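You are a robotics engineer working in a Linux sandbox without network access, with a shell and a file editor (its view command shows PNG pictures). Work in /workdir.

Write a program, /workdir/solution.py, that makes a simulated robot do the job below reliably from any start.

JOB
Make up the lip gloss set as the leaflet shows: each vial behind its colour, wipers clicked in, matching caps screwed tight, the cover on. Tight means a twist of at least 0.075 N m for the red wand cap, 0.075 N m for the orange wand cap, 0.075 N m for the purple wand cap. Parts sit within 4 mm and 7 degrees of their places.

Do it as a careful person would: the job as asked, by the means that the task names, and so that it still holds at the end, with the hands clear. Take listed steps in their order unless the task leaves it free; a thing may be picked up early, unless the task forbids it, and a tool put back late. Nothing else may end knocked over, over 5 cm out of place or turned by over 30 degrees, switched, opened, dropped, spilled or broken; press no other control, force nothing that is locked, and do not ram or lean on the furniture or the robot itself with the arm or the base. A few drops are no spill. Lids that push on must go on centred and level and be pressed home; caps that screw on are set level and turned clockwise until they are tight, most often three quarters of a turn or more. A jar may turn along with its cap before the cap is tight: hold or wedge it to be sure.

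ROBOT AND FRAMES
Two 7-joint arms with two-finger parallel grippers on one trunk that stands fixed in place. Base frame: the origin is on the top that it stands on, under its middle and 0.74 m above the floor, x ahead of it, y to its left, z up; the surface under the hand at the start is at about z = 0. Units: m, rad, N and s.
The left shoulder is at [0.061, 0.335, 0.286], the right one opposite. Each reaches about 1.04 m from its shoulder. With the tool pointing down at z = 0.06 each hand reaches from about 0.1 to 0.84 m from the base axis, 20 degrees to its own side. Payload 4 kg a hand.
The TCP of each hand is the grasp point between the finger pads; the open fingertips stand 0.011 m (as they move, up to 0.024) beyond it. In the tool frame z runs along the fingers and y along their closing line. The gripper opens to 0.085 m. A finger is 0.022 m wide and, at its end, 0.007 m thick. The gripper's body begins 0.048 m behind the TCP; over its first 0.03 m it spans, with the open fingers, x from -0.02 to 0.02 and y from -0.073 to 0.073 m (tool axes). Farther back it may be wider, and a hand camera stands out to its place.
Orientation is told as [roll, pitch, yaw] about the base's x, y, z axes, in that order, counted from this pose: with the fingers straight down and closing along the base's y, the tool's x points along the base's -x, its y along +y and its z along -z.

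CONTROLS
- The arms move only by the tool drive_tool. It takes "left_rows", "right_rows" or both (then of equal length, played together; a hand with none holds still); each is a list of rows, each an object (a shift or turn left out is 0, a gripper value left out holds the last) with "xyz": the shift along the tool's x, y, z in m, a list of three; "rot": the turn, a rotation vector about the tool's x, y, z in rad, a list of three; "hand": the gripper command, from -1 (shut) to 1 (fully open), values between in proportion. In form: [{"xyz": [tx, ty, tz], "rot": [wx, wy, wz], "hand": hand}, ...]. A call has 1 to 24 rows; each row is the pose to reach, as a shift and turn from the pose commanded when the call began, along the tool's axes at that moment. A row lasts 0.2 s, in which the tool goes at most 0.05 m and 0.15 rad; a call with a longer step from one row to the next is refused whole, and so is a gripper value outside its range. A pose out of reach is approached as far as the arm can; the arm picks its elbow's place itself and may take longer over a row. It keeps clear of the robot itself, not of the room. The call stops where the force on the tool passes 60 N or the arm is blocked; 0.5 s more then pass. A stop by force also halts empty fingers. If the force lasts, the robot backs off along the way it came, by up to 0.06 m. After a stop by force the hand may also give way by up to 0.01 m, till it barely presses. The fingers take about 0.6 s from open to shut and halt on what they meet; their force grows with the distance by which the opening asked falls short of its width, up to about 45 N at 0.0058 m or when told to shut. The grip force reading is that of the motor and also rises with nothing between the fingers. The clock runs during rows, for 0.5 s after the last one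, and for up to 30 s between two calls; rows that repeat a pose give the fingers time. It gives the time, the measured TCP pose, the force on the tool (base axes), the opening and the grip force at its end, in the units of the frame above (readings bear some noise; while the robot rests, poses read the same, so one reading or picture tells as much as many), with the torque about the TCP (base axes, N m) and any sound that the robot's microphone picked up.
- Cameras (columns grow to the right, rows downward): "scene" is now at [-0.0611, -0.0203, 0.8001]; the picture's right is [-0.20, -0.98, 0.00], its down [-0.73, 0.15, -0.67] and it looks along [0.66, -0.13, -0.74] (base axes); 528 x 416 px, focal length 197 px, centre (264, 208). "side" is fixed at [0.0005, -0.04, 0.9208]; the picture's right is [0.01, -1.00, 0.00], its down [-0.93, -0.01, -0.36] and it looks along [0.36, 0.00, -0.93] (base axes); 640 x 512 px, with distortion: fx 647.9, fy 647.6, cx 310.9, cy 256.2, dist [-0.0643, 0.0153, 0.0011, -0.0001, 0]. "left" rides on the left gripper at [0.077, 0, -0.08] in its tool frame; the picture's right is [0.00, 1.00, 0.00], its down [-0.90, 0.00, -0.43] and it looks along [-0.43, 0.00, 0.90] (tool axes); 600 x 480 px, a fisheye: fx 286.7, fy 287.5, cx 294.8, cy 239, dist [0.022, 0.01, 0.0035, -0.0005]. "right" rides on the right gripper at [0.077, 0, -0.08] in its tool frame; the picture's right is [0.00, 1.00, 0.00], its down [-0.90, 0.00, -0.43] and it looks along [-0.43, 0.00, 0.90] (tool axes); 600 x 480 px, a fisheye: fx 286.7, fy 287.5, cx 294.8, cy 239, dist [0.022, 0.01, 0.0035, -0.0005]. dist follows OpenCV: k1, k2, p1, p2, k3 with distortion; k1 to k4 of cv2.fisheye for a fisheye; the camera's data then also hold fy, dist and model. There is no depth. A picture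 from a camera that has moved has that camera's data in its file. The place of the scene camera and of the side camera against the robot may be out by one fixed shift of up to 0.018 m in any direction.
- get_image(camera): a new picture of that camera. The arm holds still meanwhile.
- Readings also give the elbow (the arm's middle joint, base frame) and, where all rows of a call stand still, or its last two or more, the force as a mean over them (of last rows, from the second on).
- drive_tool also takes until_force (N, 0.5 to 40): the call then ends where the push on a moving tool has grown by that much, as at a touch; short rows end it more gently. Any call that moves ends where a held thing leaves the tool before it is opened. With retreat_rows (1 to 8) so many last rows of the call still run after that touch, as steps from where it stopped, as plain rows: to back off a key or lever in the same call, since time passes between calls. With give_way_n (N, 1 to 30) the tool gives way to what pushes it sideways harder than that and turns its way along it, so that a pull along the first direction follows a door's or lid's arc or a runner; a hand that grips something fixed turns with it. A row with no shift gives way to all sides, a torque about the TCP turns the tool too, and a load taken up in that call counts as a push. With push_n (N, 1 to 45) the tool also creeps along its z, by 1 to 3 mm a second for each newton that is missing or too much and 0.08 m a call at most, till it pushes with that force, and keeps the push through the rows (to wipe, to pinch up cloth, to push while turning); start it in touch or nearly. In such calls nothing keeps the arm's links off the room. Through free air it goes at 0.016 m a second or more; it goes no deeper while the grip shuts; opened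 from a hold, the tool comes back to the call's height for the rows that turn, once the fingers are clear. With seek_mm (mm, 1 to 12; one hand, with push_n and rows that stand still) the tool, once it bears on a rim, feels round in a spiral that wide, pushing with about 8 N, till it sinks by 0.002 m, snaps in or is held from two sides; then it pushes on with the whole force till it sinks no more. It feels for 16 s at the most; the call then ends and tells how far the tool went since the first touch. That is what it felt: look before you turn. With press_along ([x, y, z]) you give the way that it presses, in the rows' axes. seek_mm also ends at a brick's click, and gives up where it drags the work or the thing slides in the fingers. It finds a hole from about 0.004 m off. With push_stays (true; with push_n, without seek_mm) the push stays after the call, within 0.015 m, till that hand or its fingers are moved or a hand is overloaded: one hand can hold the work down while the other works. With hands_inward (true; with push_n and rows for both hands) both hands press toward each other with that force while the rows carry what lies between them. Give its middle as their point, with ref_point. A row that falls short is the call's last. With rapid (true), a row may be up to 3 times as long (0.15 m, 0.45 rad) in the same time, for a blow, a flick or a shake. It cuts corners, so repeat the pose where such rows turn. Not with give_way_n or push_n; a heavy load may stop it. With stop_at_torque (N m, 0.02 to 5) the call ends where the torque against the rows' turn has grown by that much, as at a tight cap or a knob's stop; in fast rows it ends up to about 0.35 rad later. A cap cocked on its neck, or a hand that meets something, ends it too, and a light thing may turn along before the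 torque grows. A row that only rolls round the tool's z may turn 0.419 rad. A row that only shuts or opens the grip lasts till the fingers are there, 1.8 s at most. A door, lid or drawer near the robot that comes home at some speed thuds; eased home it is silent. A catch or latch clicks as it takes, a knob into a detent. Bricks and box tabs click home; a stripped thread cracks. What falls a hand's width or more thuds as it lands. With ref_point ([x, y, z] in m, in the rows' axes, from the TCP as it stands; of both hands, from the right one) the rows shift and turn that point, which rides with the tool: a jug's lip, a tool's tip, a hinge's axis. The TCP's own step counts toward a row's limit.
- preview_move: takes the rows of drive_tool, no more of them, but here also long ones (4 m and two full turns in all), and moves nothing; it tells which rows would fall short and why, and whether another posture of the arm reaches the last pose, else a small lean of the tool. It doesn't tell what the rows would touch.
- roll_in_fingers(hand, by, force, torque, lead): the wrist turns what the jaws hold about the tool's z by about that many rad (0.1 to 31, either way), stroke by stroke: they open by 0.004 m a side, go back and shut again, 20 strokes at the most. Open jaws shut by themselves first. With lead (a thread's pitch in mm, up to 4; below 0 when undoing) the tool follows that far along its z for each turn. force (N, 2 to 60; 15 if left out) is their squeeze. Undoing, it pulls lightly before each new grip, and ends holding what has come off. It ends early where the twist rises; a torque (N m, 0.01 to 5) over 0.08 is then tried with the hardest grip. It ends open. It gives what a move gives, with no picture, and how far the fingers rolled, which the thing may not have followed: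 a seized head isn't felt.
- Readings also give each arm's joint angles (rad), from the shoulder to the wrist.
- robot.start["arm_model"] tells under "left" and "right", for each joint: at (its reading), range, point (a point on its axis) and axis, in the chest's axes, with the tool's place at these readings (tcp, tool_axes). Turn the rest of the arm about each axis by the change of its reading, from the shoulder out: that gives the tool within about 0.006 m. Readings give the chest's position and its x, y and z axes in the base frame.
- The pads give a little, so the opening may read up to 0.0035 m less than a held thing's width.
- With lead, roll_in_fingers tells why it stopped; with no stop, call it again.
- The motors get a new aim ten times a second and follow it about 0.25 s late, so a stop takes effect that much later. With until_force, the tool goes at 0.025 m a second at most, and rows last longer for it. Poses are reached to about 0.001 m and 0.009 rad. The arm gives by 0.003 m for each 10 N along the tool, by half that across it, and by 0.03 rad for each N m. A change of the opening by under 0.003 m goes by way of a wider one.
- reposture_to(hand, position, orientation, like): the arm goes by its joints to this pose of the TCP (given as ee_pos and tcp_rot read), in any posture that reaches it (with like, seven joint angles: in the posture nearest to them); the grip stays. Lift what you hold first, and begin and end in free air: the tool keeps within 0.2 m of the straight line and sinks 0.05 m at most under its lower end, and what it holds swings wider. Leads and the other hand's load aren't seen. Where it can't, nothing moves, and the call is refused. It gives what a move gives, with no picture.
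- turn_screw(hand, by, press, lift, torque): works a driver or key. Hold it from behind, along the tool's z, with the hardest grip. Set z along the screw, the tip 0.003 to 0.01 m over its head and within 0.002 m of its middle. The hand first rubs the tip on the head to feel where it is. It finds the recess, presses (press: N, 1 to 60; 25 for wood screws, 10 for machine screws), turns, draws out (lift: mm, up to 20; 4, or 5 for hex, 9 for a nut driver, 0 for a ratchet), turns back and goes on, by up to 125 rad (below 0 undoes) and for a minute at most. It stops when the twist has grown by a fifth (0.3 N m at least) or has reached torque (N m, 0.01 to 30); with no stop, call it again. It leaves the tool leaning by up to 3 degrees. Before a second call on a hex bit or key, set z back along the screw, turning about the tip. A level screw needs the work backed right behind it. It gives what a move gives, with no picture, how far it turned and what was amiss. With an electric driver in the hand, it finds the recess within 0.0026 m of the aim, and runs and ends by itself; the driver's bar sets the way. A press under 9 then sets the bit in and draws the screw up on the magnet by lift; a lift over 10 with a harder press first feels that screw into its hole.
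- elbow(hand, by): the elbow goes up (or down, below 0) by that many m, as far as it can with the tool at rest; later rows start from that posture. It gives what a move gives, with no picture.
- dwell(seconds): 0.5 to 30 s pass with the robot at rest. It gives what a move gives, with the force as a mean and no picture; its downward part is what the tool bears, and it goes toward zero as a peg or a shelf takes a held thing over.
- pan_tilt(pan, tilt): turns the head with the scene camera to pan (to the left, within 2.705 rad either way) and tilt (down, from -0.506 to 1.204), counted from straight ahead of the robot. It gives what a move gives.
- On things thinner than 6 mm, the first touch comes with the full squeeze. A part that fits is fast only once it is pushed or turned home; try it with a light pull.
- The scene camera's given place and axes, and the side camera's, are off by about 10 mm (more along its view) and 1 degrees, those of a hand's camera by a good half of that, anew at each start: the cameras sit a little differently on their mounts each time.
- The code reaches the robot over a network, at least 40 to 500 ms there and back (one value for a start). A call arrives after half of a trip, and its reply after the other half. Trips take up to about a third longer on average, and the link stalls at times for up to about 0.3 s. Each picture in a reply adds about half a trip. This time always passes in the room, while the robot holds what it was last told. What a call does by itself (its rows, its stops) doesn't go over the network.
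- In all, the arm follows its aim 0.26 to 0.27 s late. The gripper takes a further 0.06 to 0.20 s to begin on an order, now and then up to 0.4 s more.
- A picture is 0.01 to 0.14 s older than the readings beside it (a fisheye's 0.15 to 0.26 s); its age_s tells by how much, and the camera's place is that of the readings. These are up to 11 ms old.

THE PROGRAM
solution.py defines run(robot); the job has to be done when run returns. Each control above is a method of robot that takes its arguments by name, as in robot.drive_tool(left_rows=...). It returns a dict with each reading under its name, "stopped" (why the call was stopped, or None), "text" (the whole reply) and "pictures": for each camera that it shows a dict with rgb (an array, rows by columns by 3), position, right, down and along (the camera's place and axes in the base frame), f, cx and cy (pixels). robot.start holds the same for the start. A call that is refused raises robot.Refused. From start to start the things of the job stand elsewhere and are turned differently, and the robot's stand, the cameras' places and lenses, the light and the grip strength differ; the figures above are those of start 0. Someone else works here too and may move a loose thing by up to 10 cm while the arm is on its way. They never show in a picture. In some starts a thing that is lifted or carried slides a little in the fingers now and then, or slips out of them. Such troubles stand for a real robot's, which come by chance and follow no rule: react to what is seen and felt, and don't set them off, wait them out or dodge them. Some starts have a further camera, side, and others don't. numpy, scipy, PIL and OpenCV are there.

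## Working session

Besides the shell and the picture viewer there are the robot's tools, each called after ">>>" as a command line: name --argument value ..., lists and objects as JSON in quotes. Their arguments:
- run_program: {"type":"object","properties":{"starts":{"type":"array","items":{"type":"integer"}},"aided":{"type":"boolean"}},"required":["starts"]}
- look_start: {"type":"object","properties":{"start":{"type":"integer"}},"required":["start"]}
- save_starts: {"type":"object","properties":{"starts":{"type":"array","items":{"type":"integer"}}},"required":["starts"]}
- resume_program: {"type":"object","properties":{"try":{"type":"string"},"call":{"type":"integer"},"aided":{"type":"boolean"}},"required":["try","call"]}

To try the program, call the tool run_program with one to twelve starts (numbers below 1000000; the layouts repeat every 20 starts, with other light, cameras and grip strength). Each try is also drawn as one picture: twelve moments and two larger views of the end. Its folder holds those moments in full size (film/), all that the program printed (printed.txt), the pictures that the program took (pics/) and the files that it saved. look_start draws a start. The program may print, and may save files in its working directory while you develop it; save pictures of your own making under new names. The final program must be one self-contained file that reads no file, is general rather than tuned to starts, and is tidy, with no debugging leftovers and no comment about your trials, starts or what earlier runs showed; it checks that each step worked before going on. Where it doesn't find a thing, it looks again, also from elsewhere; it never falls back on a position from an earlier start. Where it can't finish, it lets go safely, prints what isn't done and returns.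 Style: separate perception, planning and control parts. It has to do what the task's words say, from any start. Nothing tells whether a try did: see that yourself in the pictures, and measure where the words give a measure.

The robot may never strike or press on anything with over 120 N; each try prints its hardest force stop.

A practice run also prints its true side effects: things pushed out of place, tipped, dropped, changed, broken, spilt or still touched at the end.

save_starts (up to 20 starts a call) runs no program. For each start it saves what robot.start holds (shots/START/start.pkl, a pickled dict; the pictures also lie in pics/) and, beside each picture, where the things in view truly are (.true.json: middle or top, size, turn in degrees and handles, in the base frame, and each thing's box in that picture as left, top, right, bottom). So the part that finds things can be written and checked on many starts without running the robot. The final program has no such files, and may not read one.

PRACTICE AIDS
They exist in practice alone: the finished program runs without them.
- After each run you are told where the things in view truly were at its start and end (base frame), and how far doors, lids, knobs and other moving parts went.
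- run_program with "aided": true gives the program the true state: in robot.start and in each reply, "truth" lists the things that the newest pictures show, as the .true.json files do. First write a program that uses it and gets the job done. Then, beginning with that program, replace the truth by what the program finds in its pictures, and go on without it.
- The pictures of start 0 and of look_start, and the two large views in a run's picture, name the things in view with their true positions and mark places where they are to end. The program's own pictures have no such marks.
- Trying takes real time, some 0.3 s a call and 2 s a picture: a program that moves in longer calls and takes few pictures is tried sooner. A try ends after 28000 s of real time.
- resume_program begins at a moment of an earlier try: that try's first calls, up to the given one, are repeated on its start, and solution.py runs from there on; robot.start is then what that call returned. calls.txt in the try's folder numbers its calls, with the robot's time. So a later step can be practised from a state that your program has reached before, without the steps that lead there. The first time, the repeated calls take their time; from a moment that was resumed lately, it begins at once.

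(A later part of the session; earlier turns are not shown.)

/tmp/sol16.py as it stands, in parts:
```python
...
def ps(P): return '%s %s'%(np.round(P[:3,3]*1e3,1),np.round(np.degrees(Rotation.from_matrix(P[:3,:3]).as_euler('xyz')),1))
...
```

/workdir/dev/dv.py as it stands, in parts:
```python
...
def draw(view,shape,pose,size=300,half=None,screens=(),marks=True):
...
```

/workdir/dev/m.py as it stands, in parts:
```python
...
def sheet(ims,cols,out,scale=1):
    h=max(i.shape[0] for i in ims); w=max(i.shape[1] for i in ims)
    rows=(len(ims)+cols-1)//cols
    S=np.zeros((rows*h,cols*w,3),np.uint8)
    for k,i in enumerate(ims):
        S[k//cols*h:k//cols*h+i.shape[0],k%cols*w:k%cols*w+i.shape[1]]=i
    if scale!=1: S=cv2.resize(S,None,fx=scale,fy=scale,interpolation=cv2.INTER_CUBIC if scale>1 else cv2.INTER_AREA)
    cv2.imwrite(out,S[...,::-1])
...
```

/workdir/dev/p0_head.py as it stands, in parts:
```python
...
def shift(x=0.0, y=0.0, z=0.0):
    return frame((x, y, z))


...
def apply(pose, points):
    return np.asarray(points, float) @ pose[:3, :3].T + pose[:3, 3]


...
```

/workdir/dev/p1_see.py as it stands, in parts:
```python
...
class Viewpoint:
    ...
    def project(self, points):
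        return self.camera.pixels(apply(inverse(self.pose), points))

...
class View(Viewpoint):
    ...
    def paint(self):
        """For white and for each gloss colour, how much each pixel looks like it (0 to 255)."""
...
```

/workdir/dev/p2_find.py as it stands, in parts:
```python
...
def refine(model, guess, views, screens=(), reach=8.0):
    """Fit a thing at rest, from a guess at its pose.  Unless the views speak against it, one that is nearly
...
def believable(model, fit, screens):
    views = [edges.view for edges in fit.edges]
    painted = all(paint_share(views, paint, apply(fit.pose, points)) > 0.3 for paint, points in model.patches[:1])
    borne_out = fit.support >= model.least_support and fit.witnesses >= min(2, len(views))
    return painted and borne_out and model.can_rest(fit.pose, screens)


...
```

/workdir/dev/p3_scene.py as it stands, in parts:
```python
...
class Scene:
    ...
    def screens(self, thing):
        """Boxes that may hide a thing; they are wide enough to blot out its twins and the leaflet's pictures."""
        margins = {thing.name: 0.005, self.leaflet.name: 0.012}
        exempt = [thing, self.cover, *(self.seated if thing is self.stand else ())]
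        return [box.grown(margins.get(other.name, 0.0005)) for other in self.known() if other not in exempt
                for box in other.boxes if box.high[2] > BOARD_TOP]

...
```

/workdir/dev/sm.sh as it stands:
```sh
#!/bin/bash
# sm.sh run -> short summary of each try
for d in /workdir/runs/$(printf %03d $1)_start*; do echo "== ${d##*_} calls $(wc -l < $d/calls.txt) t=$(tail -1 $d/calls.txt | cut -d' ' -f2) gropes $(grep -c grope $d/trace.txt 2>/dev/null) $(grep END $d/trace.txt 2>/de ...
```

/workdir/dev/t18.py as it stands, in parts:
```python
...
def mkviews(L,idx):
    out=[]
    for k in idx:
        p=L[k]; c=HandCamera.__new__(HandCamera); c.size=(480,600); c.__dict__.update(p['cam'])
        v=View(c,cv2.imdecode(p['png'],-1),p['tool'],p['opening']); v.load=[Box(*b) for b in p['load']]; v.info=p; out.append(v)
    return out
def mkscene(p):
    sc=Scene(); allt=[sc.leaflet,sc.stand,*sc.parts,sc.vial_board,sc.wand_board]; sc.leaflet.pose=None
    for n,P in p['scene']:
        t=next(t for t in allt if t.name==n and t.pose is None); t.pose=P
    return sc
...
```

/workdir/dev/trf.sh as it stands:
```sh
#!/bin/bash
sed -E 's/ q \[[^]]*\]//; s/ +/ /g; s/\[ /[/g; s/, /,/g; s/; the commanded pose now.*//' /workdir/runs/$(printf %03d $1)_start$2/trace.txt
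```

>>> run_program --starts '[22,23,24,32,34,37,38,39]'

```text
start 22: the program ran to its end; ended at 1135 s after 459 calls; force stops 0; side effects: none; picture: runs/019_start22/film.png
truly, at the start (base frame, m): gloss stand middle [0.209, 0.256, 0.015], turned -68.0 degrees; red gloss vial middle [0.42, 0.232, 0.044], turned -88.0 degrees; orange gloss vial middle [0.421, 0.177, 0.044], turned -88.0 degrees; purple gloss vial middle [0.418, 0.287, 0.044], turned -88.0 degrees; clear cover middle [0.372, -0.257, 0.058], turned -82.0 degrees; white wiper middle [0.345, 0.285, 0.017], turned -88.0 degrees; red wand cap middle [0.285, -0.324, 0.055], turned -82.0 degrees; white wiper middle [0.347, 0.23, 0.017], turned -88.0 degrees; orange wand cap middle [0.287, -0.199, 0.054], turned 179.0 degrees; white wiper middle [0.348, 0.175, 0.017], turned -88.0 degrees; purple wand cap middle [0.301, -0.281, 0.054], turned 22.0 degrees; wand board middle [0.323, -0.264, 0.032], turned -82.0 degrees; vial board middle [0.385, 0.231, 0.009], turned -88.0 degrees; gloss set leaflet middle [0.611, 0.037, 0.133], turned -93.0 degrees; pearl knob middle [0.56, -0.137, 0.678], turned -90.0 degrees; pearl knob middle [0.56, -0.087, 0.678], turned -90.0 degrees
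truly, at the end (base frame, m): gloss stand middle [0.24, 0.16, 0.015], turned -102.0 degrees; red gloss vial middle [0.248, 0.201, 0.048], turned -13.0 degrees; orange gloss vial middle [0.24, 0.16, 0.048], turned -103.0 degrees; purple gloss vial middle [0.232, 0.119, 0.048], turned 166.0 degrees; clear cover middle [0.24, 0.159, 0.061], turned -102.0 degrees; white wiper middle [0.232, 0.119, 0.078], turned 174.0 degrees; red wand cap middle [0.248, 0.201, 0.063], turned 152.0 degrees; white wiper middle [0.24, 0.16, 0.078], turned -93.0 degrees; orange wand cap middle [0.24, 0.16, 0.063], turned -154.0 degrees; white wiper middle [0.248, 0.201, 0.078], turned -97.0 degrees; purple wand cap middle [0.232, 0.119, 0.063], turned 42.0 degrees; wand board middle [0.323, -0.264, 0.032], turned -82.0 degrees; vial board middle [0.384, 0.231, 0.009], turned -88.0 degrees
The set is made up.

start 23: the program ran to its end; ended at 1233 s after 472 calls; force stops 0; side effects: none; picture: runs/019_start23/film.png
truly, at the start (base frame, m): gloss stand middle [0.166, 0.36, 0.015], turned -73.0 degrees; red gloss vial middle [0.368, 0.425, 0.044], turned -83.0 degrees; orange gloss vial middle [0.375, 0.37, 0.044], turned -83.0 degrees; purple gloss vial middle [0.362, 0.479, 0.044], turned -83.0 degrees; clear cover middle [0.363, -0.069, 0.058], turned 55.0 degrees; white wiper middle [0.289, 0.47, 0.017], turned -83.0 degrees; red wand cap middle [0.277, -0.152, 0.055], turned -72.0 degrees; white wiper middle [0.318, 0.398, 0.017], turned -169.0 degrees; orange wand cap middle [0.26, -0.035, 0.054], turned 24.0 degrees; white wiper middle [0.317, 0.353, 0.017], turned -141.0 degrees; purple wand cap middle [0.26, -0.1, 0.055], turned -72.0 degrees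; wand board middle [0.302, -0.086, 0.032], turned -72.0 degrees; gloss set leaflet middle [0.556, 0.168, 0.133], turned -93.0 degrees; vial board middle [0.334, 0.42, 0.009], turned -83.0 degrees
truly, at the end (base frame, m): gloss stand middle [0.281, 0.2, 0.015], turned -75.0 degrees; red gloss vial middle [0.271, 0.241, 0.048], turned -166.0 degrees; orange gloss vial middle [0.281, 0.2, 0.048], turned -167.0 degrees; purple gloss vial middle [0.292, 0.159, 0.048], turned -167.0 degrees; clear cover middle [0.281, 0.199, 0.061], turned 105.0 degrees; white wiper middle [0.281, 0.2, 0.078], turned 127.0 degrees; red wand cap middle [0.271, 0.241, 0.063], turned -16.0 degrees; white wiper middle [0.292, 0.159, 0.078], turned 132.0 degrees; orange wand cap middle [0.281, 0.2, 0.063], turned 51.0 degrees; white wiper middle [0.271, 0.241, 0.078], turned 149.0 degrees; purple wand cap middle [0.292, 0.159, 0.063], turned -15.0 degrees; vial board middle [0.334, 0.42, 0.009], turned -83.0 degrees; gloss set leaflet middle [0.556, 0.168, 0.133], turned -93.0 degrees; wand board middle [0.302, -0.086, 0.032], turned -72.0 degrees
Trying again: the wiper is no longer where it was
The set is made up.

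start 24: the program ran to its end; ended at 3530 s after 1221 calls; force stops 0; side effects: none; picture: runs/019_start24/film.png
truly, at the start (base frame, m): gloss stand middle [0.112, 0.013, 0.015], turned 78.0 degrees; red gloss vial middle [0.353, 0.271, 0.044], turned 100.0 degrees; orange gloss vial middle [0.372, 0.232, 0.044], turned -78.0 degrees; purple gloss vial middle [0.339, 0.344, 0.044], turned -160.0 degrees; clear cover middle [0.362, -0.219, 0.058], turned -114.0 degrees; white wiper middle [0.277, 0.324, 0.017], turned -78.0 degrees; red wand cap middle [0.253, -0.231, 0.055], turned -114.0 degrees; white wiper middle [0.289, 0.27, 0.017], turned -78.0 degrees; orange wand cap middle [0.297, -0.13, 0.055], turned -114.0 degrees; white wiper middle [0.301, 0.216, 0.017], turned -78.0 degrees; purple wand cap middle [0.275, -0.181, 0.055], turned -114.0 degrees; gloss set leaflet middle [0.564, 0.044, 0.133], turned -90.0 degrees; wand board middle [0.316, -0.199, 0.032], turned -114.0 degrees; vial board middle [0.326, 0.278, 0.009], turned -78.0 degrees
truly, at the end (base frame, m): gloss stand middle [0.178, 0.037, 0.015], turned 99.0 degrees; red gloss vial middle [0.184, -0.004, 0.048], turned 99.0 degrees; orange gloss vial middle [0.178, 0.037, 0.048], turned -81.0 degrees; purple gloss vial middle [0.172, 0.078, 0.048], turned 99.0 degrees; clear cover middle [0.185, -0.079, 0.035], turned 11.0 degrees; white wiper middle [0.172, 0.078, 0.078], turned 150.0 degrees; red wand cap middle [0.184, -0.004, 0.063], turned -63.0 degrees; white wiper middle [0.184, -0.004, 0.078], turned -119.0 degrees; orange wand cap middle [0.178, 0.037, 0.063], turned -33.0 degrees; white wiper middle [0.178, 0.037, 0.078], turned -151.0 degrees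; purple wand cap middle [0.172, 0.078, 0.063], turned -32.0 degrees; vial board middle [0.326, 0.277, 0.009], turned -77.0 degrees; wand board middle [0.316, -0.199, 0.032], turned -114.0 degrees
Trying again: the orange vial slipped out of the fingers
Trying again: the orange vial slipped out of the fingers
solution.py:1842: UserWarning: Gimbal lock detected. Setting third angle to zero since it is not possible to uniquely determine all angles.
  if len(views) > 1 and self.scene.locate(thing, nearest_views(views, spot, count=5), decoys=decoys):
solution.py:1043: UserWarning: Gimbal lock detected. Setting third angle to zero since it is not possible to uniquely determine all angles.
  return self.locate(thing, views)
solution.py:1871: UserWarning: Gimbal lock detected. Setting third angle to zero since it is not possible to uniquely determine all angles.
  if not self.scene.confirm(thing, arm.look()):
Trying again: the orange vial could not be brought to its place in one move
Trying again: the cover slipped out of the fingers
Trying again: the cover could not be measured
Trying again: the cover could not be measured
Trying again: the cover is nowhere to be seen
Trying again: the cover is nowhere to be seen
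Trying again: the cover could not be measured
Trying again: the cover could not be measured
Stopped, as the cover could not be measured.  Still to do: put the cover on.

start 32: the program ran to its end; ended at 1215 s after 434 calls; force stops 0; side effects: none; picture: runs/019_start32/film.png
truly, at the start (base frame, m): gloss stand middle [0.334, 0.078, 0.015], turned -68.0 degrees; red gloss vial middle [0.289, 0.308, 0.044], turned -97.0 degrees; orange gloss vial middle [0.282, 0.253, 0.044], turned -97.0 degrees; purple gloss vial middle [0.295, 0.362, 0.044], turned -97.0 degrees; clear cover middle [0.309, -0.173, 0.058], turned -86.0 degrees; white wiper middle [0.232, 0.38, 0.017], turned 10.0 degrees; red wand cap middle [0.218, -0.234, 0.055], turned -86.0 degrees; white wiper middle [0.23, 0.33, 0.017], turned 159.0 degrees; orange wand cap middle [0.21, -0.125, 0.055], turned -86.0 degrees; white wiper middle [0.23, 0.276, 0.017], turned -45.0 degrees; purple wand cap middle [0.214, -0.179, 0.055], turned -86.0 degrees; gloss set leaflet middle [0.51, 0.054, 0.133], turned -87.0 degrees; wand board middle [0.259, -0.176, 0.032], turned -86.0 degrees; vial board middle [0.254, 0.312, 0.009], turned -97.0 degrees
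truly, at the end (base frame, m): gloss stand middle [0.335, 0.078, 0.015], turned -71.0 degrees; red gloss vial middle [0.32, 0.118, 0.048], turned 109.0 degrees; orange gloss vial middle [0.335, 0.078, 0.048], turned -162.0 degrees; purple gloss vial middle [0.348, 0.039, 0.048], turned -163.0 degrees; clear cover middle [0.335, 0.079, 0.061], turned -71.0 degrees; white wiper middle [0.348, 0.039, 0.078], turned -87.0 degrees; red wand cap middle [0.32, 0.118, 0.063], turned -149.0 degrees; white wiper middle [0.335, 0.078, 0.078], turned 120.0 degrees; orange wand cap middle [0.335, 0.078, 0.063], turned -60.0 degrees; white wiper middle [0.32, 0.118, 0.078], turned -108.0 degrees; purple wand cap middle [0.348, 0.039, 0.063], turned 0.0 degrees; vial board middle [0.254, 0.312, 0.009], turned -97.0 degrees; wand board middle [0.259, -0.176, 0.032], turned -86.0 degrees; gloss set leaflet middle [0.51, 0.054, 0.133], turned -87.0 degrees
Trying again: the wiper is no longer where it was
The set is made up.

start 34: the program ran to its end; ended at 1443 s after 470 calls; force stops 0; side effects: none; picture: runs/019_start34/film.png
truly, at the start (base frame, m): gloss stand middle [0.255, 0.105, 0.015], turned -146.0 degrees; red gloss vial middle [0.251, 0.37, 0.044], turned -78.0 degrees; orange gloss vial middle [0.277, 0.329, 0.044], turned 172.0 degrees; purple gloss vial middle [0.24, 0.424, 0.044], turned -78.0 degrees; clear cover middle [0.26, -0.124, 0.058], turned -102.0 degrees; white wiper middle [0.168, 0.409, 0.017], turned -78.0 degrees; red wand cap middle [0.155, -0.157, 0.055], turned -102.0 degrees; white wiper middle [0.18, 0.355, 0.017], turned -78.0 degrees; orange wand cap middle [0.178, -0.05, 0.055], turned -102.0 degrees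; white wiper middle [0.191, 0.301, 0.017], turned -78.0 degrees; purple wand cap middle [0.167, -0.104, 0.055], turned -102.0 degrees; gloss set leaflet middle [0.443, 0.13, 0.133], turned -91.0 degrees; wand board middle [0.211, -0.113, 0.032], turned -102.0 degrees; vial board middle [0.217, 0.363, 0.009], turned -78.0 degrees
truly, at the end (base frame, m): gloss stand middle [0.255, 0.106, 0.015], turned -145.0 degrees; red gloss vial middle [0.29, 0.13, 0.048], turned 33.0 degrees; orange gloss vial middle [0.255, 0.106, 0.048], turned -55.0 degrees; purple gloss vial middle [0.221, 0.082, 0.048], turned -55.0 degrees; clear cover middle [0.26, -0.124, 0.058], turned -102.0 degrees; white wiper middle [0.221, 0.082, 0.078], turned 171.0 degrees; red wand cap middle [0.29, 0.13, 0.063], turned 17.0 degrees; white wiper middle [0.255, 0.106, 0.078], turned -144.0 degrees; orange wand cap middle [0.269, 0.116, 0.07], turned 168.0 degrees; white wiper middle [0.29, 0.13, 0.078], turned -151.0 degrees; purple wand cap middle [0.167, -0.104, 0.055], turned -102.0 degrees; gloss set leaflet middle [0.443, 0.13, 0.133], turned -91.0 degrees; vial board middle [0.218, 0.362, 0.009], turned -78.0 degrees; wand board middle [0.211, -0.113, 0.032], turned -102.0 degrees
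Trying again: the stand is not where it was
Trying again: the stand is not where it was
Trying again: the wiper slipped out of the fingers
Trying again: the left arm was stopped: stopped (left hand): the held thing left the tool; the commanded pose is now the measured one
Trying again: the orange cap does not go in
Trying again: the right hand can't bring the orange cap to its place
Trying again: the right hand can't bring the orange cap to its place
Trying again: the right hand can't bring the orange cap to its place
Trying again: the right hand can't bring the orange cap to its place
Trying again: the right hand can't bring the orange cap to its place
Trying again: the right hand can't bring the orange cap to its place
Stopped, as the right hand can't bring the orange cap to its place.  Still to do: screw the orange cap tight; screw the purple cap tight; put the cover on.
Trying again: the right hand can't bring the orange cap to its place
Trying again: the right hand can't bring the orange cap to its place
Trying again: the right hand can't bring the orange cap to its place
Trying again: the right hand can't bring the orange cap to its place
Trying again: the right hand can't bring the orange cap to its place
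Trying again: the right hand can't bring the orange cap to its place
Trying again: the right hand can't bring the orange cap to its place

start 37: the program ran to its end; ended at 1320 s after 508 calls; force stops 0; side effects: none; picture: runs/019_start37/film.png
truly, at the start (base frame, m): gloss stand middle [0.283, 0.152, 0.015], turned 101.0 degrees; red gloss vial middle [0.276, 0.382, 0.044], turned -95.0 degrees; orange gloss vial middle [0.271, 0.327, 0.044], turned -95.0 degrees; purple gloss vial middle [0.281, 0.437, 0.044], turned -95.0 degrees; clear cover middle [0.265, -0.144, 0.058], turned -84.0 degrees; white wiper middle [0.208, 0.444, 0.017], turned -95.0 degrees; red wand cap middle [0.177, -0.21, 0.055], turned -84.0 degrees; white wiper middle [0.203, 0.389, 0.017], turned -95.0 degrees; orange wand cap middle [0.165, -0.1, 0.055], turned -84.0 degrees; white wiper middle [0.198, 0.334, 0.017], turned -95.0 degrees; purple wand cap middle [0.153, -0.149, 0.055], turned 62.0 degrees; gloss set leaflet middle [0.455, 0.092, 0.133], turned -92.0 degrees; vial board middle [0.241, 0.385, 0.009], turned -95.0 degrees; wand board middle [0.216, -0.15, 0.032], turned -84.0 degrees
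truly, at the end (base frame, m): gloss stand middle [0.283, 0.154, 0.015], turned 101.0 degrees; red gloss vial middle [0.291, 0.112, 0.048], turned 100.0 degrees; orange gloss vial middle [0.283, 0.153, 0.048], turned -79.0 degrees; purple gloss vial middle [0.276, 0.195, 0.048], turned 99.0 degrees; clear cover middle [0.283, 0.154, 0.061], turned -79.0 degrees; white wiper middle [0.276, 0.195, 0.078], turned 138.0 degrees; red wand cap middle [0.291, 0.112, 0.063], turned 154.0 degrees; white wiper middle [0.283, 0.153, 0.078], turned -175.0 degrees; orange wand cap middle [0.283, 0.153, 0.063], turned -54.0 degrees; white wiper middle [0.291, 0.112, 0.078], turned -131.0 degrees; purple wand cap middle [0.276, 0.195, 0.063], turned -61.0 degrees; vial board middle [0.242, 0.385, 0.009], turned -95.0 degrees; wand board middle [0.216, -0.15, 0.032], turned -84.0 degrees; gloss set leaflet middle [0.455, 0.092, 0.133], turned -92.0 degrees
Trying again: the orange vial does not go in
The set is made up.

start 38: the program ran to its end; ended at 1139 s after 438 calls; force stops 0; side effects: none; picture: runs/019_start38/film.png
truly, at the start (base frame, m): gloss stand middle [0.284, 0.021, 0.015], turned -116.0 degrees; red gloss vial middle [0.343, 0.282, 0.044], turned -24.0 degrees; orange gloss vial middle [0.345, 0.236, 0.044], turned -99.0 degrees; purple gloss vial middle [0.363, 0.345, 0.044], turned -99.0 degrees; clear cover middle [0.355, -0.255, 0.058], turned -97.0 degrees; white wiper middle [0.291, 0.338, 0.017], turned 62.0 degrees; red wand cap middle [0.255, -0.299, 0.055], turned -97.0 degrees; white wiper middle [0.282, 0.302, 0.017], turned -99.0 degrees; orange wand cap middle [0.267, -0.189, 0.055], turned -97.0 degrees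; white wiper middle [0.273, 0.248, 0.017], turned -99.0 degrees; purple wand cap middle [0.261, -0.244, 0.055], turned -97.0 degrees; gloss set leaflet middle [0.554, -0.014, 0.133], turned -87.0 degrees; wand board middle [0.306, -0.249, 0.032], turned -97.0 degrees; vial board middle [0.32, 0.296, 0.009], turned -99.0 degrees
truly, at the end (base frame, m): gloss stand middle [0.284, 0.021, 0.015], turned -119.0 degrees; red gloss vial middle [0.304, 0.058, 0.048], turned -120.0 degrees; orange gloss vial middle [0.284, 0.021, 0.048], turned 150.0 degrees; purple gloss vial middle [0.264, -0.016, 0.048], turned 149.0 degrees; clear cover middle [0.284, 0.021, 0.061], turned -119.0 degrees; white wiper middle [0.264, -0.016, 0.078], turned 20.0 degrees; red wand cap middle [0.304, 0.058, 0.063], turned 169.0 degrees; white wiper middle [0.284, 0.021, 0.078], turned 167.0 degrees; orange wand cap middle [0.284, 0.021, 0.063], turned -70.0 degrees; white wiper middle [0.304, 0.058, 0.078], turned -162.0 degrees; purple wand cap middle [0.264, -0.016, 0.063], turned -70.0 degrees; vial board middle [0.319, 0.296, 0.009], turned -100.0 degrees; wand board middle [0.305, -0.249, 0.032], turned -97.0 degrees
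The set is made up.

start 39: the program ran to its end; ended at 1272 s after 503 calls; force stops 0; side effects: none; picture: runs/019_start39/film.png
truly, at the start (base frame, m): gloss stand middle [0.27, 0.061, 0.015], turned -149.0 degrees; red gloss vial middle [0.319, 0.259, 0.044], turned -82.0 degrees; orange gloss vial middle [0.326, 0.204, 0.044], turned -82.0 degrees; purple gloss vial middle [0.311, 0.313, 0.044], turned -82.0 degrees; clear cover middle [0.328, -0.218, 0.058], turned -102.0 degrees; white wiper middle [0.239, 0.303, 0.017], turned -82.0 degrees; red wand cap middle [0.21, -0.23, 0.054], turned -14.0 degrees; white wiper middle [0.247, 0.248, 0.017], turned -82.0 degrees; orange wand cap middle [0.246, -0.145, 0.055], turned -102.0 degrees; white wiper middle [0.254, 0.194, 0.017], turned -82.0 degrees; purple wand cap middle [0.217, -0.188, 0.054], turned -95.0 degrees; gloss set leaflet middle [0.512, -0.009, 0.133], turned -92.0 degrees; wand board middle [0.279, -0.208, 0.032], turned -102.0 degrees; vial board middle [0.284, 0.254, 0.009], turned -82.0 degrees
truly, at the end (base frame, m): gloss stand middle [0.27, 0.061, 0.015], turned -151.0 degrees; red gloss vial middle [0.306, 0.081, 0.048], turned -62.0 degrees; orange gloss vial middle [0.27, 0.061, 0.048], turned -63.0 degrees; purple gloss vial middle [0.233, 0.04, 0.048], turned 117.0 degrees; clear cover middle [0.27, 0.06, 0.061], turned -151.0 degrees; white wiper middle [0.233, 0.04, 0.078], turned 171.0 degrees; red wand cap middle [0.306, 0.081, 0.063], turned 103.0 degrees; white wiper middle [0.27, 0.061, 0.078], turned -180.0 degrees; orange wand cap middle [0.27, 0.061, 0.063], turned -105.0 degrees; white wiper middle [0.306, 0.081, 0.078], turned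 -79.0 degrees; purple wand cap middle [0.233, 0.04, 0.063], turned -98.0 degrees; vial board middle [0.284, 0.253, 0.009], turned -82.0 degrees; wand board middle [0.279, -0.208, 0.032], turned -101.0 degrees
Trying again: the cover is not in its place
The set is made up.
```

```bash
cd /workdir/dev; ./sm.sh 19 0; ./trf.sh 19 24 | grep -B5 "SETBACK.*slipped" | cut -c1-250
```

```text
== start22 calls 459 t=1135.4 gropes 0 END real 1375 cpu 106 mem 401
== start23 calls 472 t=1233.1 gropes 0 END real 1453 cpu 96 mem 344
== start24 calls 1221 t=3530.3 gropes 3 END real 3521 cpu 880 mem 572
== start32 calls 434 t=1214.4 gropes 1 END real 1425 cpu 93 mem 372
== start34 calls 470 t=1443.2 gropes 7 END real 1712 cpu 115 mem 344
== start37 calls 508 t=1319.5 gropes 2 END real 1594 cpu 110 mem 388
== start38 calls 438 t=1138.5 gropes 0 END real 1341 cpu 94 mem 368
== start39 calls 503 t=1271.9 gropes 3 END real 1557 cpu 108 mem 381
#139 t=372 fit_vial>take>settle L [371.8 231. 64.9] [-0.002,0.002,-2.918] F [0.0,0.5,0.1] T [0.01,0.01,0.03] w 36.7 0.0 | 
#140 t=374 fit_vial>take>grasp>squeeze>set_opening L [371.8 231. 64.9] [-0.002,0.002,-2.918] F [0.5,0.7,0.0] T [0.01,0.02,-0.03] w 21.9 25.0 | 
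#141 t=376 fit_vial>take>glide L [372.6 231.5 84.6] [-0.002,0.002,-2.918] F [0.1,0.1,0.1] T [0.02,0.01,-0.01] w 21.9 24.7 | 
#142 t=379 fit_vial>insert>hover>move>glide L [371.4 230.5 181.3] [-0.002,0.002,-2.918] F [-0.6,1.5,0.3] T [0.01,0.04,-0.03] w 21.9 24.4 | 
#143 t=381 fit_vial>insert>hover>move>reposture L [310.7 121.5 181.1] [-0.009,0.0,2.546] F [-0.3,1.0,-0.7] T [-0.05,0.02,0.0] w 16.8 0.0 | heard: thud / stopped (left hand): the held thing left the tool; the commanded pose is now the measured one
 SETBACK the orange vial slipped out of the fingers
--
#157 t=410 fit_vial>take>settle L [364.1 208. 65.7] [-0.002,-0.002,-3.058] F [-1.3,0.6,0.1] T [0.01,0.01,-0.01] w 36.9 0.0 | 
#158 t=412 fit_vial>take>grasp>squeeze>set_opening L [364. 208.1 65.6] [-0.002,-0.002,-3.058] F [0.1,0.7,0.1] T [0.0,-0.02,-0.02] w 22.0 24.6 | 
#159 t=414 fit_vial>take>glide L [364.9 207.9 85.6] [-0.002,-0.002,-3.058] F [-0.6,-0.1,-0.6] T [0.0,0.0,0.02] w 22.0 24.0 | 
#160 t=416 fit_vial>insert>hover>move>glide L [363.8 209.2 182.1] [-0.002,-0.002,-3.058] F [0.6,0.4,-0.3] T [0.01,-0.03,-0.01] w 22.0 24.2 | 
#161 t=423 fit_vial>insert>hover>move>reposture L [166.4 22.9 182.8] [0.0,-0.002,-1.811] F [-1.1,0.0,-0.2] T [-0.01,-0.01,0.03] w 17.8 0.1 | heard: thud / stopped (left hand): the held thing left the tool; the commanded pose is now the measured one
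 SETBACK the orange vial slipped out of the fingers
--
#555 t=1437 fit_cover>insert>hover>move>reposture R [163.3 14.2 217. ] [-0.003,-0.009,-1.859] F [-0.2,-3.9,3.8] T [-0.25,0.09,0.11] w 42.4 24.1 | 
#556 t=1439 fit_cover>insert>hover>feel {'until_force': 4} R [163.5 13.7 212.7] [0.0,-0.004,-1.866] F [-0.5,-4.3,2.9] T [-0.22,0.1,0.09] w 42.4 23.3 | stopped in row 4 (right hand): the force on the tool changed by as much as was asked
#557 t=1443 fit_cover>insert>hover>inspect>look_at>move>reposture R [244.2 14.8 216.1] [0.002,0.002,-1.053] F [1.0,0.2,-0.8] T [-0.03,-0.01,-0.01] w 42.4 24.3 | 
#558 fit_cover>insert>hover>inspect>look_at>look PIC 128
#559 t=1446 fit_cover>insert>hover>inspect>look_at>move>reposture R [204.4 -104.7 217.6] [0.0,0.0,-0.522] F [-0.5,-0.4,0.2] T [0.0,0.02,0.02] w 35.9 0.1 | stopped (right hand): the held thing left the tool; the commanded pose is now the measured one
 SETBACK the cover slipped out of the fingers
```

```bash
cd /workdir/dev; ./trf.sh 19 34 | awk '/fit_wiper/{f=1} f' | grep -E "LOC|CONF|HELD|SETB|hover>feel|grasp|grope|take>glide|stopped in" | sed -E "s/\{'until_force': [0-9.]+\}//; s/ T \[[^]]*\]//; s/\{'push_n[^}]*\}//; s/the force on the tool.*//" | cut -c1-200 | head -90
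```

```text
 LOC wiper [65,66] True sup 1.00 0.1s [191.2 301.3 9. ] [0. 0. -0.] 
 CONF wiper True sup 1.00/48 [191.3 301.3 9. ] [-0. -0. -0.] 
#250 t=815 fit_wiper>take>grasp>squeeze>set_opening R [195.7 294.2 38.9] [-0.005,0.351,-1.054] F [0.5,-0.6,0.0] w 14.1 11.4 | 
#251 t=817 fit_wiper>take>glide R [196.8 294.6 58. ] [-0.005,0.351,-1.054] F [-0.5,0.0,-0.1] w 14.1 11.5 | 
#254 t=827 fit_wiper>insert>hover>feel  R [285.6 122.2 126.8] [-0.002,0.353,-2.098] F [0.4,0.3,1.0] w 14.1 11.0 | 
 HELD wiper sup 0.77/43 moved [-0.1 -1.1 -0.5] [3.5 -0. 0. ] 
 CONF stand True sup 0.75/110 [255.4 105.1 0. ] [0. 0. -144.7] 
#261 t=839 fit_wiper>insert>lower>feel  R [287.1 125. 104.7] [0.002,0.291,-2.098] F [-0.5,0.3,-0.3] w 14.1 12.2 | stopped in row 13 (right hand): 
 LOC stand [69,70] True sup 0.77 1.3s [255.5 105.2 0. ] [0. 0. -144.9] 
 LOC wiper [69,70] True sup 0.90 0.2s [289.6 129.3 72.5] [0. -0. -30.] 
 CONF stand True sup 0.94/155 [255.3 105.3 0. ] [0. 0. -144.8] 
#272 t=869 fit_wiper>feel  R [288.7 130.8 109.5] [0.002,0.005,-2.038] F [-0.6,0.1,1.8] w 3.6 0.0 | heard: snap / stopped in row 23 (right hand): 
 LOC wiper [72,73] True sup 1.00 0.1s [180.5 354.1 9. ] [0. 0. 0.] 
 CONF wiper True sup 0.96/48 [180.3 354. 9. ] [-0. -0. 0.] 
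#288 t=920 fit_wiper>take>grasp>squeeze>set_opening R [184.5 347. 38.8] [0.005,0.347,-1.042] F [0.9,0.4,2.2] w 13.5 7.6 | 
#289 t=922 fit_wiper>take>grasp>squeeze>set_opening R [184.6 346.7 38.8] [0.004,0.349,-1.042] F [-0.9,0.0,0.4] w 13.5 11.5 | 
#290 t=924 fit_wiper>take>glide R [183.9 346.9 58.4] [0.005,0.347,-1.042] F [0.1,0.6,0.4] w 13.5 12.0 | 
#293 t=934 fit_wiper>insert>hover>feel  R [250.5 98.2 126.9] [-0.003,0.351,-2.093] F [0.4,0.0,-0.5] w 13.5 10.9 | 
 HELD wiper sup 0.78/40 moved [-0.1 -0. 0.6] [0. -0. -0.] 
 CONF stand True sup 0.69/165 [255.4 105.2 0. ] [0. 0. -144.9] 
#296 t=940 fit_wiper>insert>lower>feel  R [251.3 98.2 104.4] [-0.003,0.351,-2.093] F [0.1,0.3,0.7] w 13.5 11.3 | stopped in row 12 (right hand): 
 LOC stand [76,77] True sup 0.73 1.2s [255.4 105.3 0. ] [0. 0. -144.6] 
 LOC wiper [76,77] True sup 0.99 0.2s [255.1 105.3 72.5] [0. -0. -30.] 
 CONF stand True sup 0.94/174 [255.4 105.3 0. ] [0. 0. -144.6] 
#307 t=971 fit_wiper>feel  R [254.5 106.2 110. ] [0.007,-0.002,-1.99] F [-0.4,-0.5,0.3] w 3.6 0.1 | heard: snap / stopped in row 23 (right hand): 
 LOC wiper [79,80] True sup 1.00 0.2s [168.9 408. 9. ] [0. 0. 0.] 
 CONF wiper True sup 1.00/48 [168.9 408.2 9. ] [0. 0. 0.] 
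#322 t=1017 fit_wiper>take>grasp>squeeze>set_opening L [168.5 423.5 38.2] [0.002,-0.607,-1.569] F [-0.6,0.4,-0.2] w 13.8 11.1 | 
#323 t=1020 fit_wiper>take>glide L [168.9 423.1 58.4] [0.002,-0.607,-1.569] F [0.1,0.3,-0.6] w 13.8 10.8 | 
 SETBACK the wiper slipped out of the fingers
 SETBACK the left arm was stopped: stopped (left hand): the held thing left the tool; the commanded pose is now the measured one
 LOC wiper [83,84] True sup 1.00 0.2s [168.7 408. 9. ] [-0. 0. 0.] 
 LOC wiper [85,86] True sup 1.00 0.2s [169.4 407.9 9. ] [-0. 0. 0.] 
 CONF wiper True sup 1.00/48 [169.2 408.1 9. ] [0. -0. -0.] 
#340 t=1067 fit_wiper>take>grasp>squeeze>set_opening L [169. 423.9 37.8] [0.005,-0.611,-1.576] F [-0.9,-0.2,-0.7] w 13.3 6.0 | 
#341 t=1068 fit_wiper>take>grasp>squeeze>set_opening L [169. 424. 37.7] [0.005,-0.611,-1.576] F [0.9,-0.7,-0.8] w 13.3 11.3 | 
#342 t=1071 fit_wiper>take>glide L [168.3 423.4 58. ] [0.005,-0.611,-1.576] F [0.6,-0.4,-0.6] w 13.3 14.1 | 
#347 t=1085 fit_wiper>insert>hover>feel  L [234.9 72.8 125.8] [0.0,-0.611,2.62] F [0.0,0.2,-0.3] w 13.3 14.5 | 
 HELD wiper sup 0.77/35 moved [-0. -0. -0.5] [0. 0. 0.] 
 CONF stand True sup 0.85/182 [255.4 105.3 0. ] [0. 0. -144.7] 
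#350 t=1092 fit_wiper>insert>lower>feel  L [235. 72.9 100.8] [0.0,-0.611,2.62] F [-0.5,-0.5,0.6] w 13.3 14.6 | stopped in row 14 (left hand): 
 LOC stand [89,90] True sup 0.77 1.5s [255.4 105.8 0. ] [0. 0. -144.8] 
 LOC wiper [89,90] True sup 0.98 0.1s [220.9 81.7 71.4] [0. -0. -120.] 
 CONF stand True sup 0.82/175 [255.7 105.7 0. ] [0. 0. -144.9] 
#361 t=1123 fit_wiper>feel  L [220.5 81.4 109.9] [0.0,0.004,2.15] F [0.3,-0.9,0.0] w 2.3 0.1 | heard: snap / stopped in row 21 (left hand): 
 LOC red cap [92,93] True sup 0.92 0.1s [154.9 -157.8 64. ] [0. 0. -0.] 
 CONF red cap True sup 0.81/31 [155.1 -157.8 64. ] [0. 0. -0.] 
#374 t=1153 fit_cap>take>grasp>squeeze>set_opening L [155.2 -157.6 95.5] [-0.005,-0.003,1.569] F [-0.4,0.3,0.2] w 22.4 22.3 | 
#375 t=1156 fit_cap>take>glide L [154.5 -158.4 115.6] [-0.005,-0.003,1.569] F [-0.2,-1.3,0.5] w 22.4 22.3 | 
#378 t=1166 fit_cap>insert>hover>feel  L [290.5 130.3 180.9] [-0.004,-0.004,-2.62] F [0.7,-0.2,-0.4] w 22.4 22.4 | 
 HELD red cap sup 0.79/62 moved [-0. 0. -0.] [-0. -0. -0.] 
 CONF stand True sup 0.68/143 [255.2 105.8 0. ] [0. 0. -144.8] 
#390 t=1187 fit_cap>insert>lower>feel  L [289.4 129.9 109.9] [-0.004,-0.004,-2.618] F [-0.6,0.7,-0.4] w 22.1 22.2 | stopped in row 11 (left hand): 
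 LOC stand [96,97] True sup 0.82 0.1s [255.5 105.3 0. ] [0. 0. -144.8] 
 LOC red cap [96,97] True sup 0.86 0.2s [289.8 130. 77.1] [0. 0. 120.] 
 CONF stand True sup 0.92/140 [255.2 105.4 0. ] [0. 0. -144.6] 
 LOC stand [99,100] True sup 0.79 0.1s [255.5 105.4 0. ] [0. 0. -145.] 
 LOC red cap [99,100] True sup 0.82 0.2s [289.8 130.1 72.4] [-0. -0. 119.8] 
 LOC orange cap [101,102] True sup 0.56 1.0s [186.6 -53.3 66.2] [-1.4 20. 154.1] 
 CONF orange cap True sup 0.86/22 [186.5 -53.3 66.1] [-3.5 19.7 149. ] 
#445 t=1344 fit_cap>take>grasp>squeeze>set_opening R [181.1 -51.1 97.2] [-0.004,-0.007,-0.382] F [0.0,0.5,-0.5] w 22.0 22.3 | 
#446 t=1346 fit_cap>take>glide R [180.5 -50.9 117. ] [-0.004,-0.007,-0.382] F [-0.6,0.2,0.8] w 22.0 22.4 | 
#449 t=1360 fit_cap>insert>hover>feel  R [250.8 103.5 181.3] [-0.005,0.344,-2.623] F [0.1,0.2,0.2] w 22.0 22.5 | 
 HELD orange cap sup 0.69/42 moved [5.9 0. 0. ] [-0. -12.5 0.1] 
 CONF stand True sup 0.83/133 [255.4 105.5 0. ] [0. 0. -145.] 
#453 t=1367 fit_cap>insert>lower>feel  R [252.4 104.7 154.2] [0.0,0.124,-2.621] F [0.1,0.3,1.4] w 22.0 21.9 | stopped in row 8 (right hand): 
#454 t=1376 fit_cap>insert>lower>grope  R [255.1 106.8 120.2] [-0.007,0.122,-2.623] F [0.1,0.2,1.8] w 22.0 21.6 | the right tool went since the first touch: [0.0032,0.0028,-0.034] / stopped in row 2 (
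#455 t=1393 fit_cap>insert>lower>grope  R [253.4 113.5 119.7] [-0.009,0.122,-2.623] F [0.5,-0.7,4.0] w 22.0 22.4 | the right tool went since the first touch: [-0.0025,0.0056,0.0]
#458 t=1402 fit_cap>insert>hover>feel  R [253.2 102.7 182.5] [0.004,0.126,-2.098] F [-0.3,-0.1,0.0] w 22.0 22.4 | 
 HELD orange cap sup 0.71/41 moved [0. 0.1 0.3] [0. -0. 0.] 
 CONF stand True sup 0.76/165 [255.4 105.3 0. ] [0. 0. -145.] 
#465 t=1413 fit_cap>insert>lower>feel  R [254.7 101.8 153.3] [0.004,0.127,-2.098] F [-0.6,-0.1,1.4] w 22.0 22.0 | stopped in row 8 (right hand): 
#466 t=1420 fit_cap>insert>lower>grope  R [256.7 101.9 120.1] [0.026,0.147,-2.093] F [0.2,-1.1,2.6] w 22.0 21.5 | the right tool went since the first touch: [0.0015,-0.0006,-0.0328] / stopped in row 2
#467 t=1438 fit_cap>insert>lower>grope  R [253.9 99.7 120.4] [0.032,0.161,-2.098] F [4.8,1.8,4.3] w 22.0 22.4 | the right tool went since the first touch: [-0.0037,-0.0034,0.0006]
 SETBACK the orange cap does not go in
 SETBACK the right hand can't bring the orange cap to its place
 SETBACK the right hand can't bring the orange cap to its place
 SETBACK the right hand can't bring the orange cap to its place
 SETBACK the right hand can't bring the orange cap to its place
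 SETBACK the right hand can't bring the orange cap to its place
 SETBACK the right hand can't bring the orange cap to its place
 SETBACK the right hand can't bring the orange cap to its place
 SETBACK the right hand can't bring the orange cap to its place
 SETBACK the right hand can't bring the orange cap to its place
 SETBACK the right hand can't bring the orange cap to its place
 SETBACK the right hand can't bring the orange cap to its place
 SETBACK the right hand can't bring the orange cap to its place
 SETBACK the right hand can't bring the orange cap to its place
 SETBACK the right hand can't bring the orange cap to its place
 SETBACK the right hand can't bring the orange cap to its place
```

```bash
cd /workdir/dev; cat > v3.py <<'E'
from t18 import *
L=log(19,34); ims=[]
V=mkviews(L,[101,102,103]); sc=mkscene(L[101]); c=sc.caps['orange']; print(ps(c.pose))
T=shift(.178,-.050,.064)
for v in V: ims.append(draw(v,c.model.standing,T,size=300,half=60,screens=sc.screens(c))); print(ps(v.tool))
f=refine(c.model,c.pose,V[:2],sc.screens(c)); print(f.support,f.witnesses,ps(f.pose),[ (h.sum(),len(h)) for h in f.hits],believable(c.model,f,sc.screens(c)))
for v in V[:2]:
    u=v.project(apply(T,[[0,0,.015]]))[0]; ims.append(cv2.resize(cv2.getRectSubPix(np.dstack([v.paint['red'],v.paint['orange'],v.paint['purple']]),(120,120),tuple(map(float,u)))[::-1,::-1],(300,300)))
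sheet(ims,5,'../view/a.png')
E
python3 v3.py;  ./trf.sh 19 34 | awk '/fit_wiper/{exit} /fit_vial/{f=1} f' | grep -E "CONF|HELD|SETB|hover>feel|grope|hover>move>rep" | sed -E "s/\{'until_force': [0-9.]+\}//;  s/\{'push_n[^}]*\}//; s/the force on the tool.*//" | cut -c1-170 | sed -n '7,32p'
```

```text
[177.75 -50.46  64.  ] [0. 0. 0.]
[137.9 -50.2 150.2] [179.8  -0.1  30. ]
[177.6 -51.1 150.5] [179.8   0.1 150.1]
[181.5 -51.9 135. ] [-179.7    0.4  158.1]
0.6730769230769231 1 [178.17 -50.21  64.51] [-0. -0.  0.] [(np.int64(7), 24), (np.int64(28), 28)] False
 CONF orange vial True sup 0.93/101 [277.1 329.7 9. ] [-0. -0. -8.4] 
#97 t=321 fit_vial>insert>hover>move>reposture L [250.4 102. 183.5] [0.0,-0.354,0.588] F [-0.2,-0.4,0.0] T [0.05,0.0,-0.04] w 22.3 22.6 | 
#98 t=325 fit_vial>insert>hover>feel  L [251.4 101. 106.4] [0.003,-0.345,0.598] F [0.9,-0.2,-0.5] T [0.0,0.0,0.0] w 22.3 22.1 | stopped in row 19 (left hand): 
#104 t=342 fit_vial>insert>hover>move>reposture L [249.9 101.8 183.5] [-0.002,-0.351,0.599] F [-0.4,-0.8,0.3] T [0.01,-0.02,0.01] w 22.3 22.7 | 
#105 t=347 fit_vial>insert>hover>feel  L [250.9 101.8 105.9] [-0.002,-0.351,0.602] F [0.1,0.3,1.4] T [0.02,-0.02,-0.02] w 22.3 21.9 | stopped in row 19 (left hand): 
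#111 t=363 fit_vial>insert>hover>move>reposture L [250.4 102.1 184.1] [-0.004,-0.349,0.599] F [-0.2,-1.0,-0.7] T [0.01,0.0,0.02] w 22.3 22.2 | 
#112 t=368 fit_vial>insert>hover>feel  L [251. 102.3 106. ] [0.0,-0.351,0.6] F [-0.2,-0.5,0.2] T [0.0,0.01,-0.01] w 22.3 22.0 | stopped in row 19 (left hand): 
 SETBACK the stand is not where it was
#121 t=409 put_back>set_down>lower>grope  L [280.7 338.3 85.1] [-0.007,-0.351,-1.718] F [-2.5,0.9,7.4] T [0.08,0.07,0.0] w 22.3 21.8 | the left tool went since the first 
 CONF orange vial True sup 0.90/103 [279. 333.5 9. ] [-0. -0. -8.2] 
#137 t=452 fit_vial>insert>hover>move>reposture L [250.6 101.5 182.9] [0.0,-0.352,0.599] F [-0.2,0.2,-0.7] T [0.02,-0.01,0.01] w 21.9 22.3 | 
#138 t=457 fit_vial>insert>hover>feel  L [249.9 102.1 103.3] [0.0,-0.352,0.599] F [-0.2,1.1,0.4] T [-0.01,0.0,-0.04] w 21.9 22.0 | stopped in row 19 (left hand): 
#144 t=474 fit_vial>insert>hover>move>reposture L [249.9 101.5 183.6] [-0.003,-0.354,0.598] F [-0.3,-0.4,-0.2] T [0.01,0.03,0.0] w 21.9 21.8 | 
#145 t=479 fit_vial>insert>hover>feel  L [250. 102.5 103.4] [-0.002,-0.354,0.601] F [-0.6,1.0,0.2] T [-0.02,-0.01,0.02] w 21.9 21.7 | stopped in row 19 (left hand): 
#151 t=495 fit_vial>insert>hover>move>reposture L [250.2 101.9 183.1] [-0.005,-0.353,0.6] F [0.0,0.1,-0.3] T [0.02,0.04,-0.04] w 21.9 22.1 | 
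#152 t=500 fit_vial>insert>hover>feel  L [248.9 101.5 100.6] [0.004,-0.35,0.597] F [-1.5,-1.8,-0.8] T [-0.12,0.07,-0.02] w 21.9 21.9 | 
 HELD orange vial sup 0.64/80 moved [-0.2 0. 2. ] [0. 0. 0.] 
 CONF stand True sup 0.90/283 [254.3 104.3 0. ] [0. 0. -145.8] 
#157 t=524 fit_vial>insert>lower>grope  L [253.7 102.8 84.7] [0.011,-0.363,0.613] F [1.2,4.2,6.3] T [0.21,-0.2,-0.05] w 21.9 22.3 | the left tool went since the first tou
#159 t=532 fit_vial>insert>hover>feel  L [249. 101.4 101.4] [-0.005,-0.344,0.6] F [-0.2,0.0,0.2] T [-0.02,0.01,0.0] w 21.9 21.7 | stopped in row 19 (left hand): 
#165 t=548 fit_vial>insert>hover>move>reposture L [251.1 103. 181.3] [0.0,-0.356,0.608] F [0.6,-0.3,0.2] T [-0.05,0.0,-0.02] w 21.9 22.2 | 
#166 t=553 fit_vial>insert>hover>feel  L [251. 103.1 101.4] [-0.002,-0.356,0.62] F [-0.9,0.2,1.1] T [-0.02,-0.03,0.01] w 21.9 22.3 | stopped in row 19 (left hand): 
#172 t=570 fit_vial>insert>hover>move>reposture L [250.7 102.9 181.6] [0.002,-0.351,0.618] F [-0.1,0.3,-0.2] T [0.02,-0.02,0.0] w 21.9 22.2 | 
#173 t=574 fit_vial>insert>hover>feel  L [251.5 102. 101.6] [0.002,-0.351,0.62] F [0.4,-0.7,1.1] T [0.0,-0.03,0.02] w 21.9 22.1 | stopped in row 19 (left hand): 
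 SETBACK the stand is not where it was
#182 t=616 put_back>set_down>lower>grope  L [284. 343.7 80.9] [-0.003,-0.357,-1.716] F [-1.2,-0.3,7.2] T [-0.09,0.16,0.02] w 21.9 21.5 | the left tool went since the firs
```

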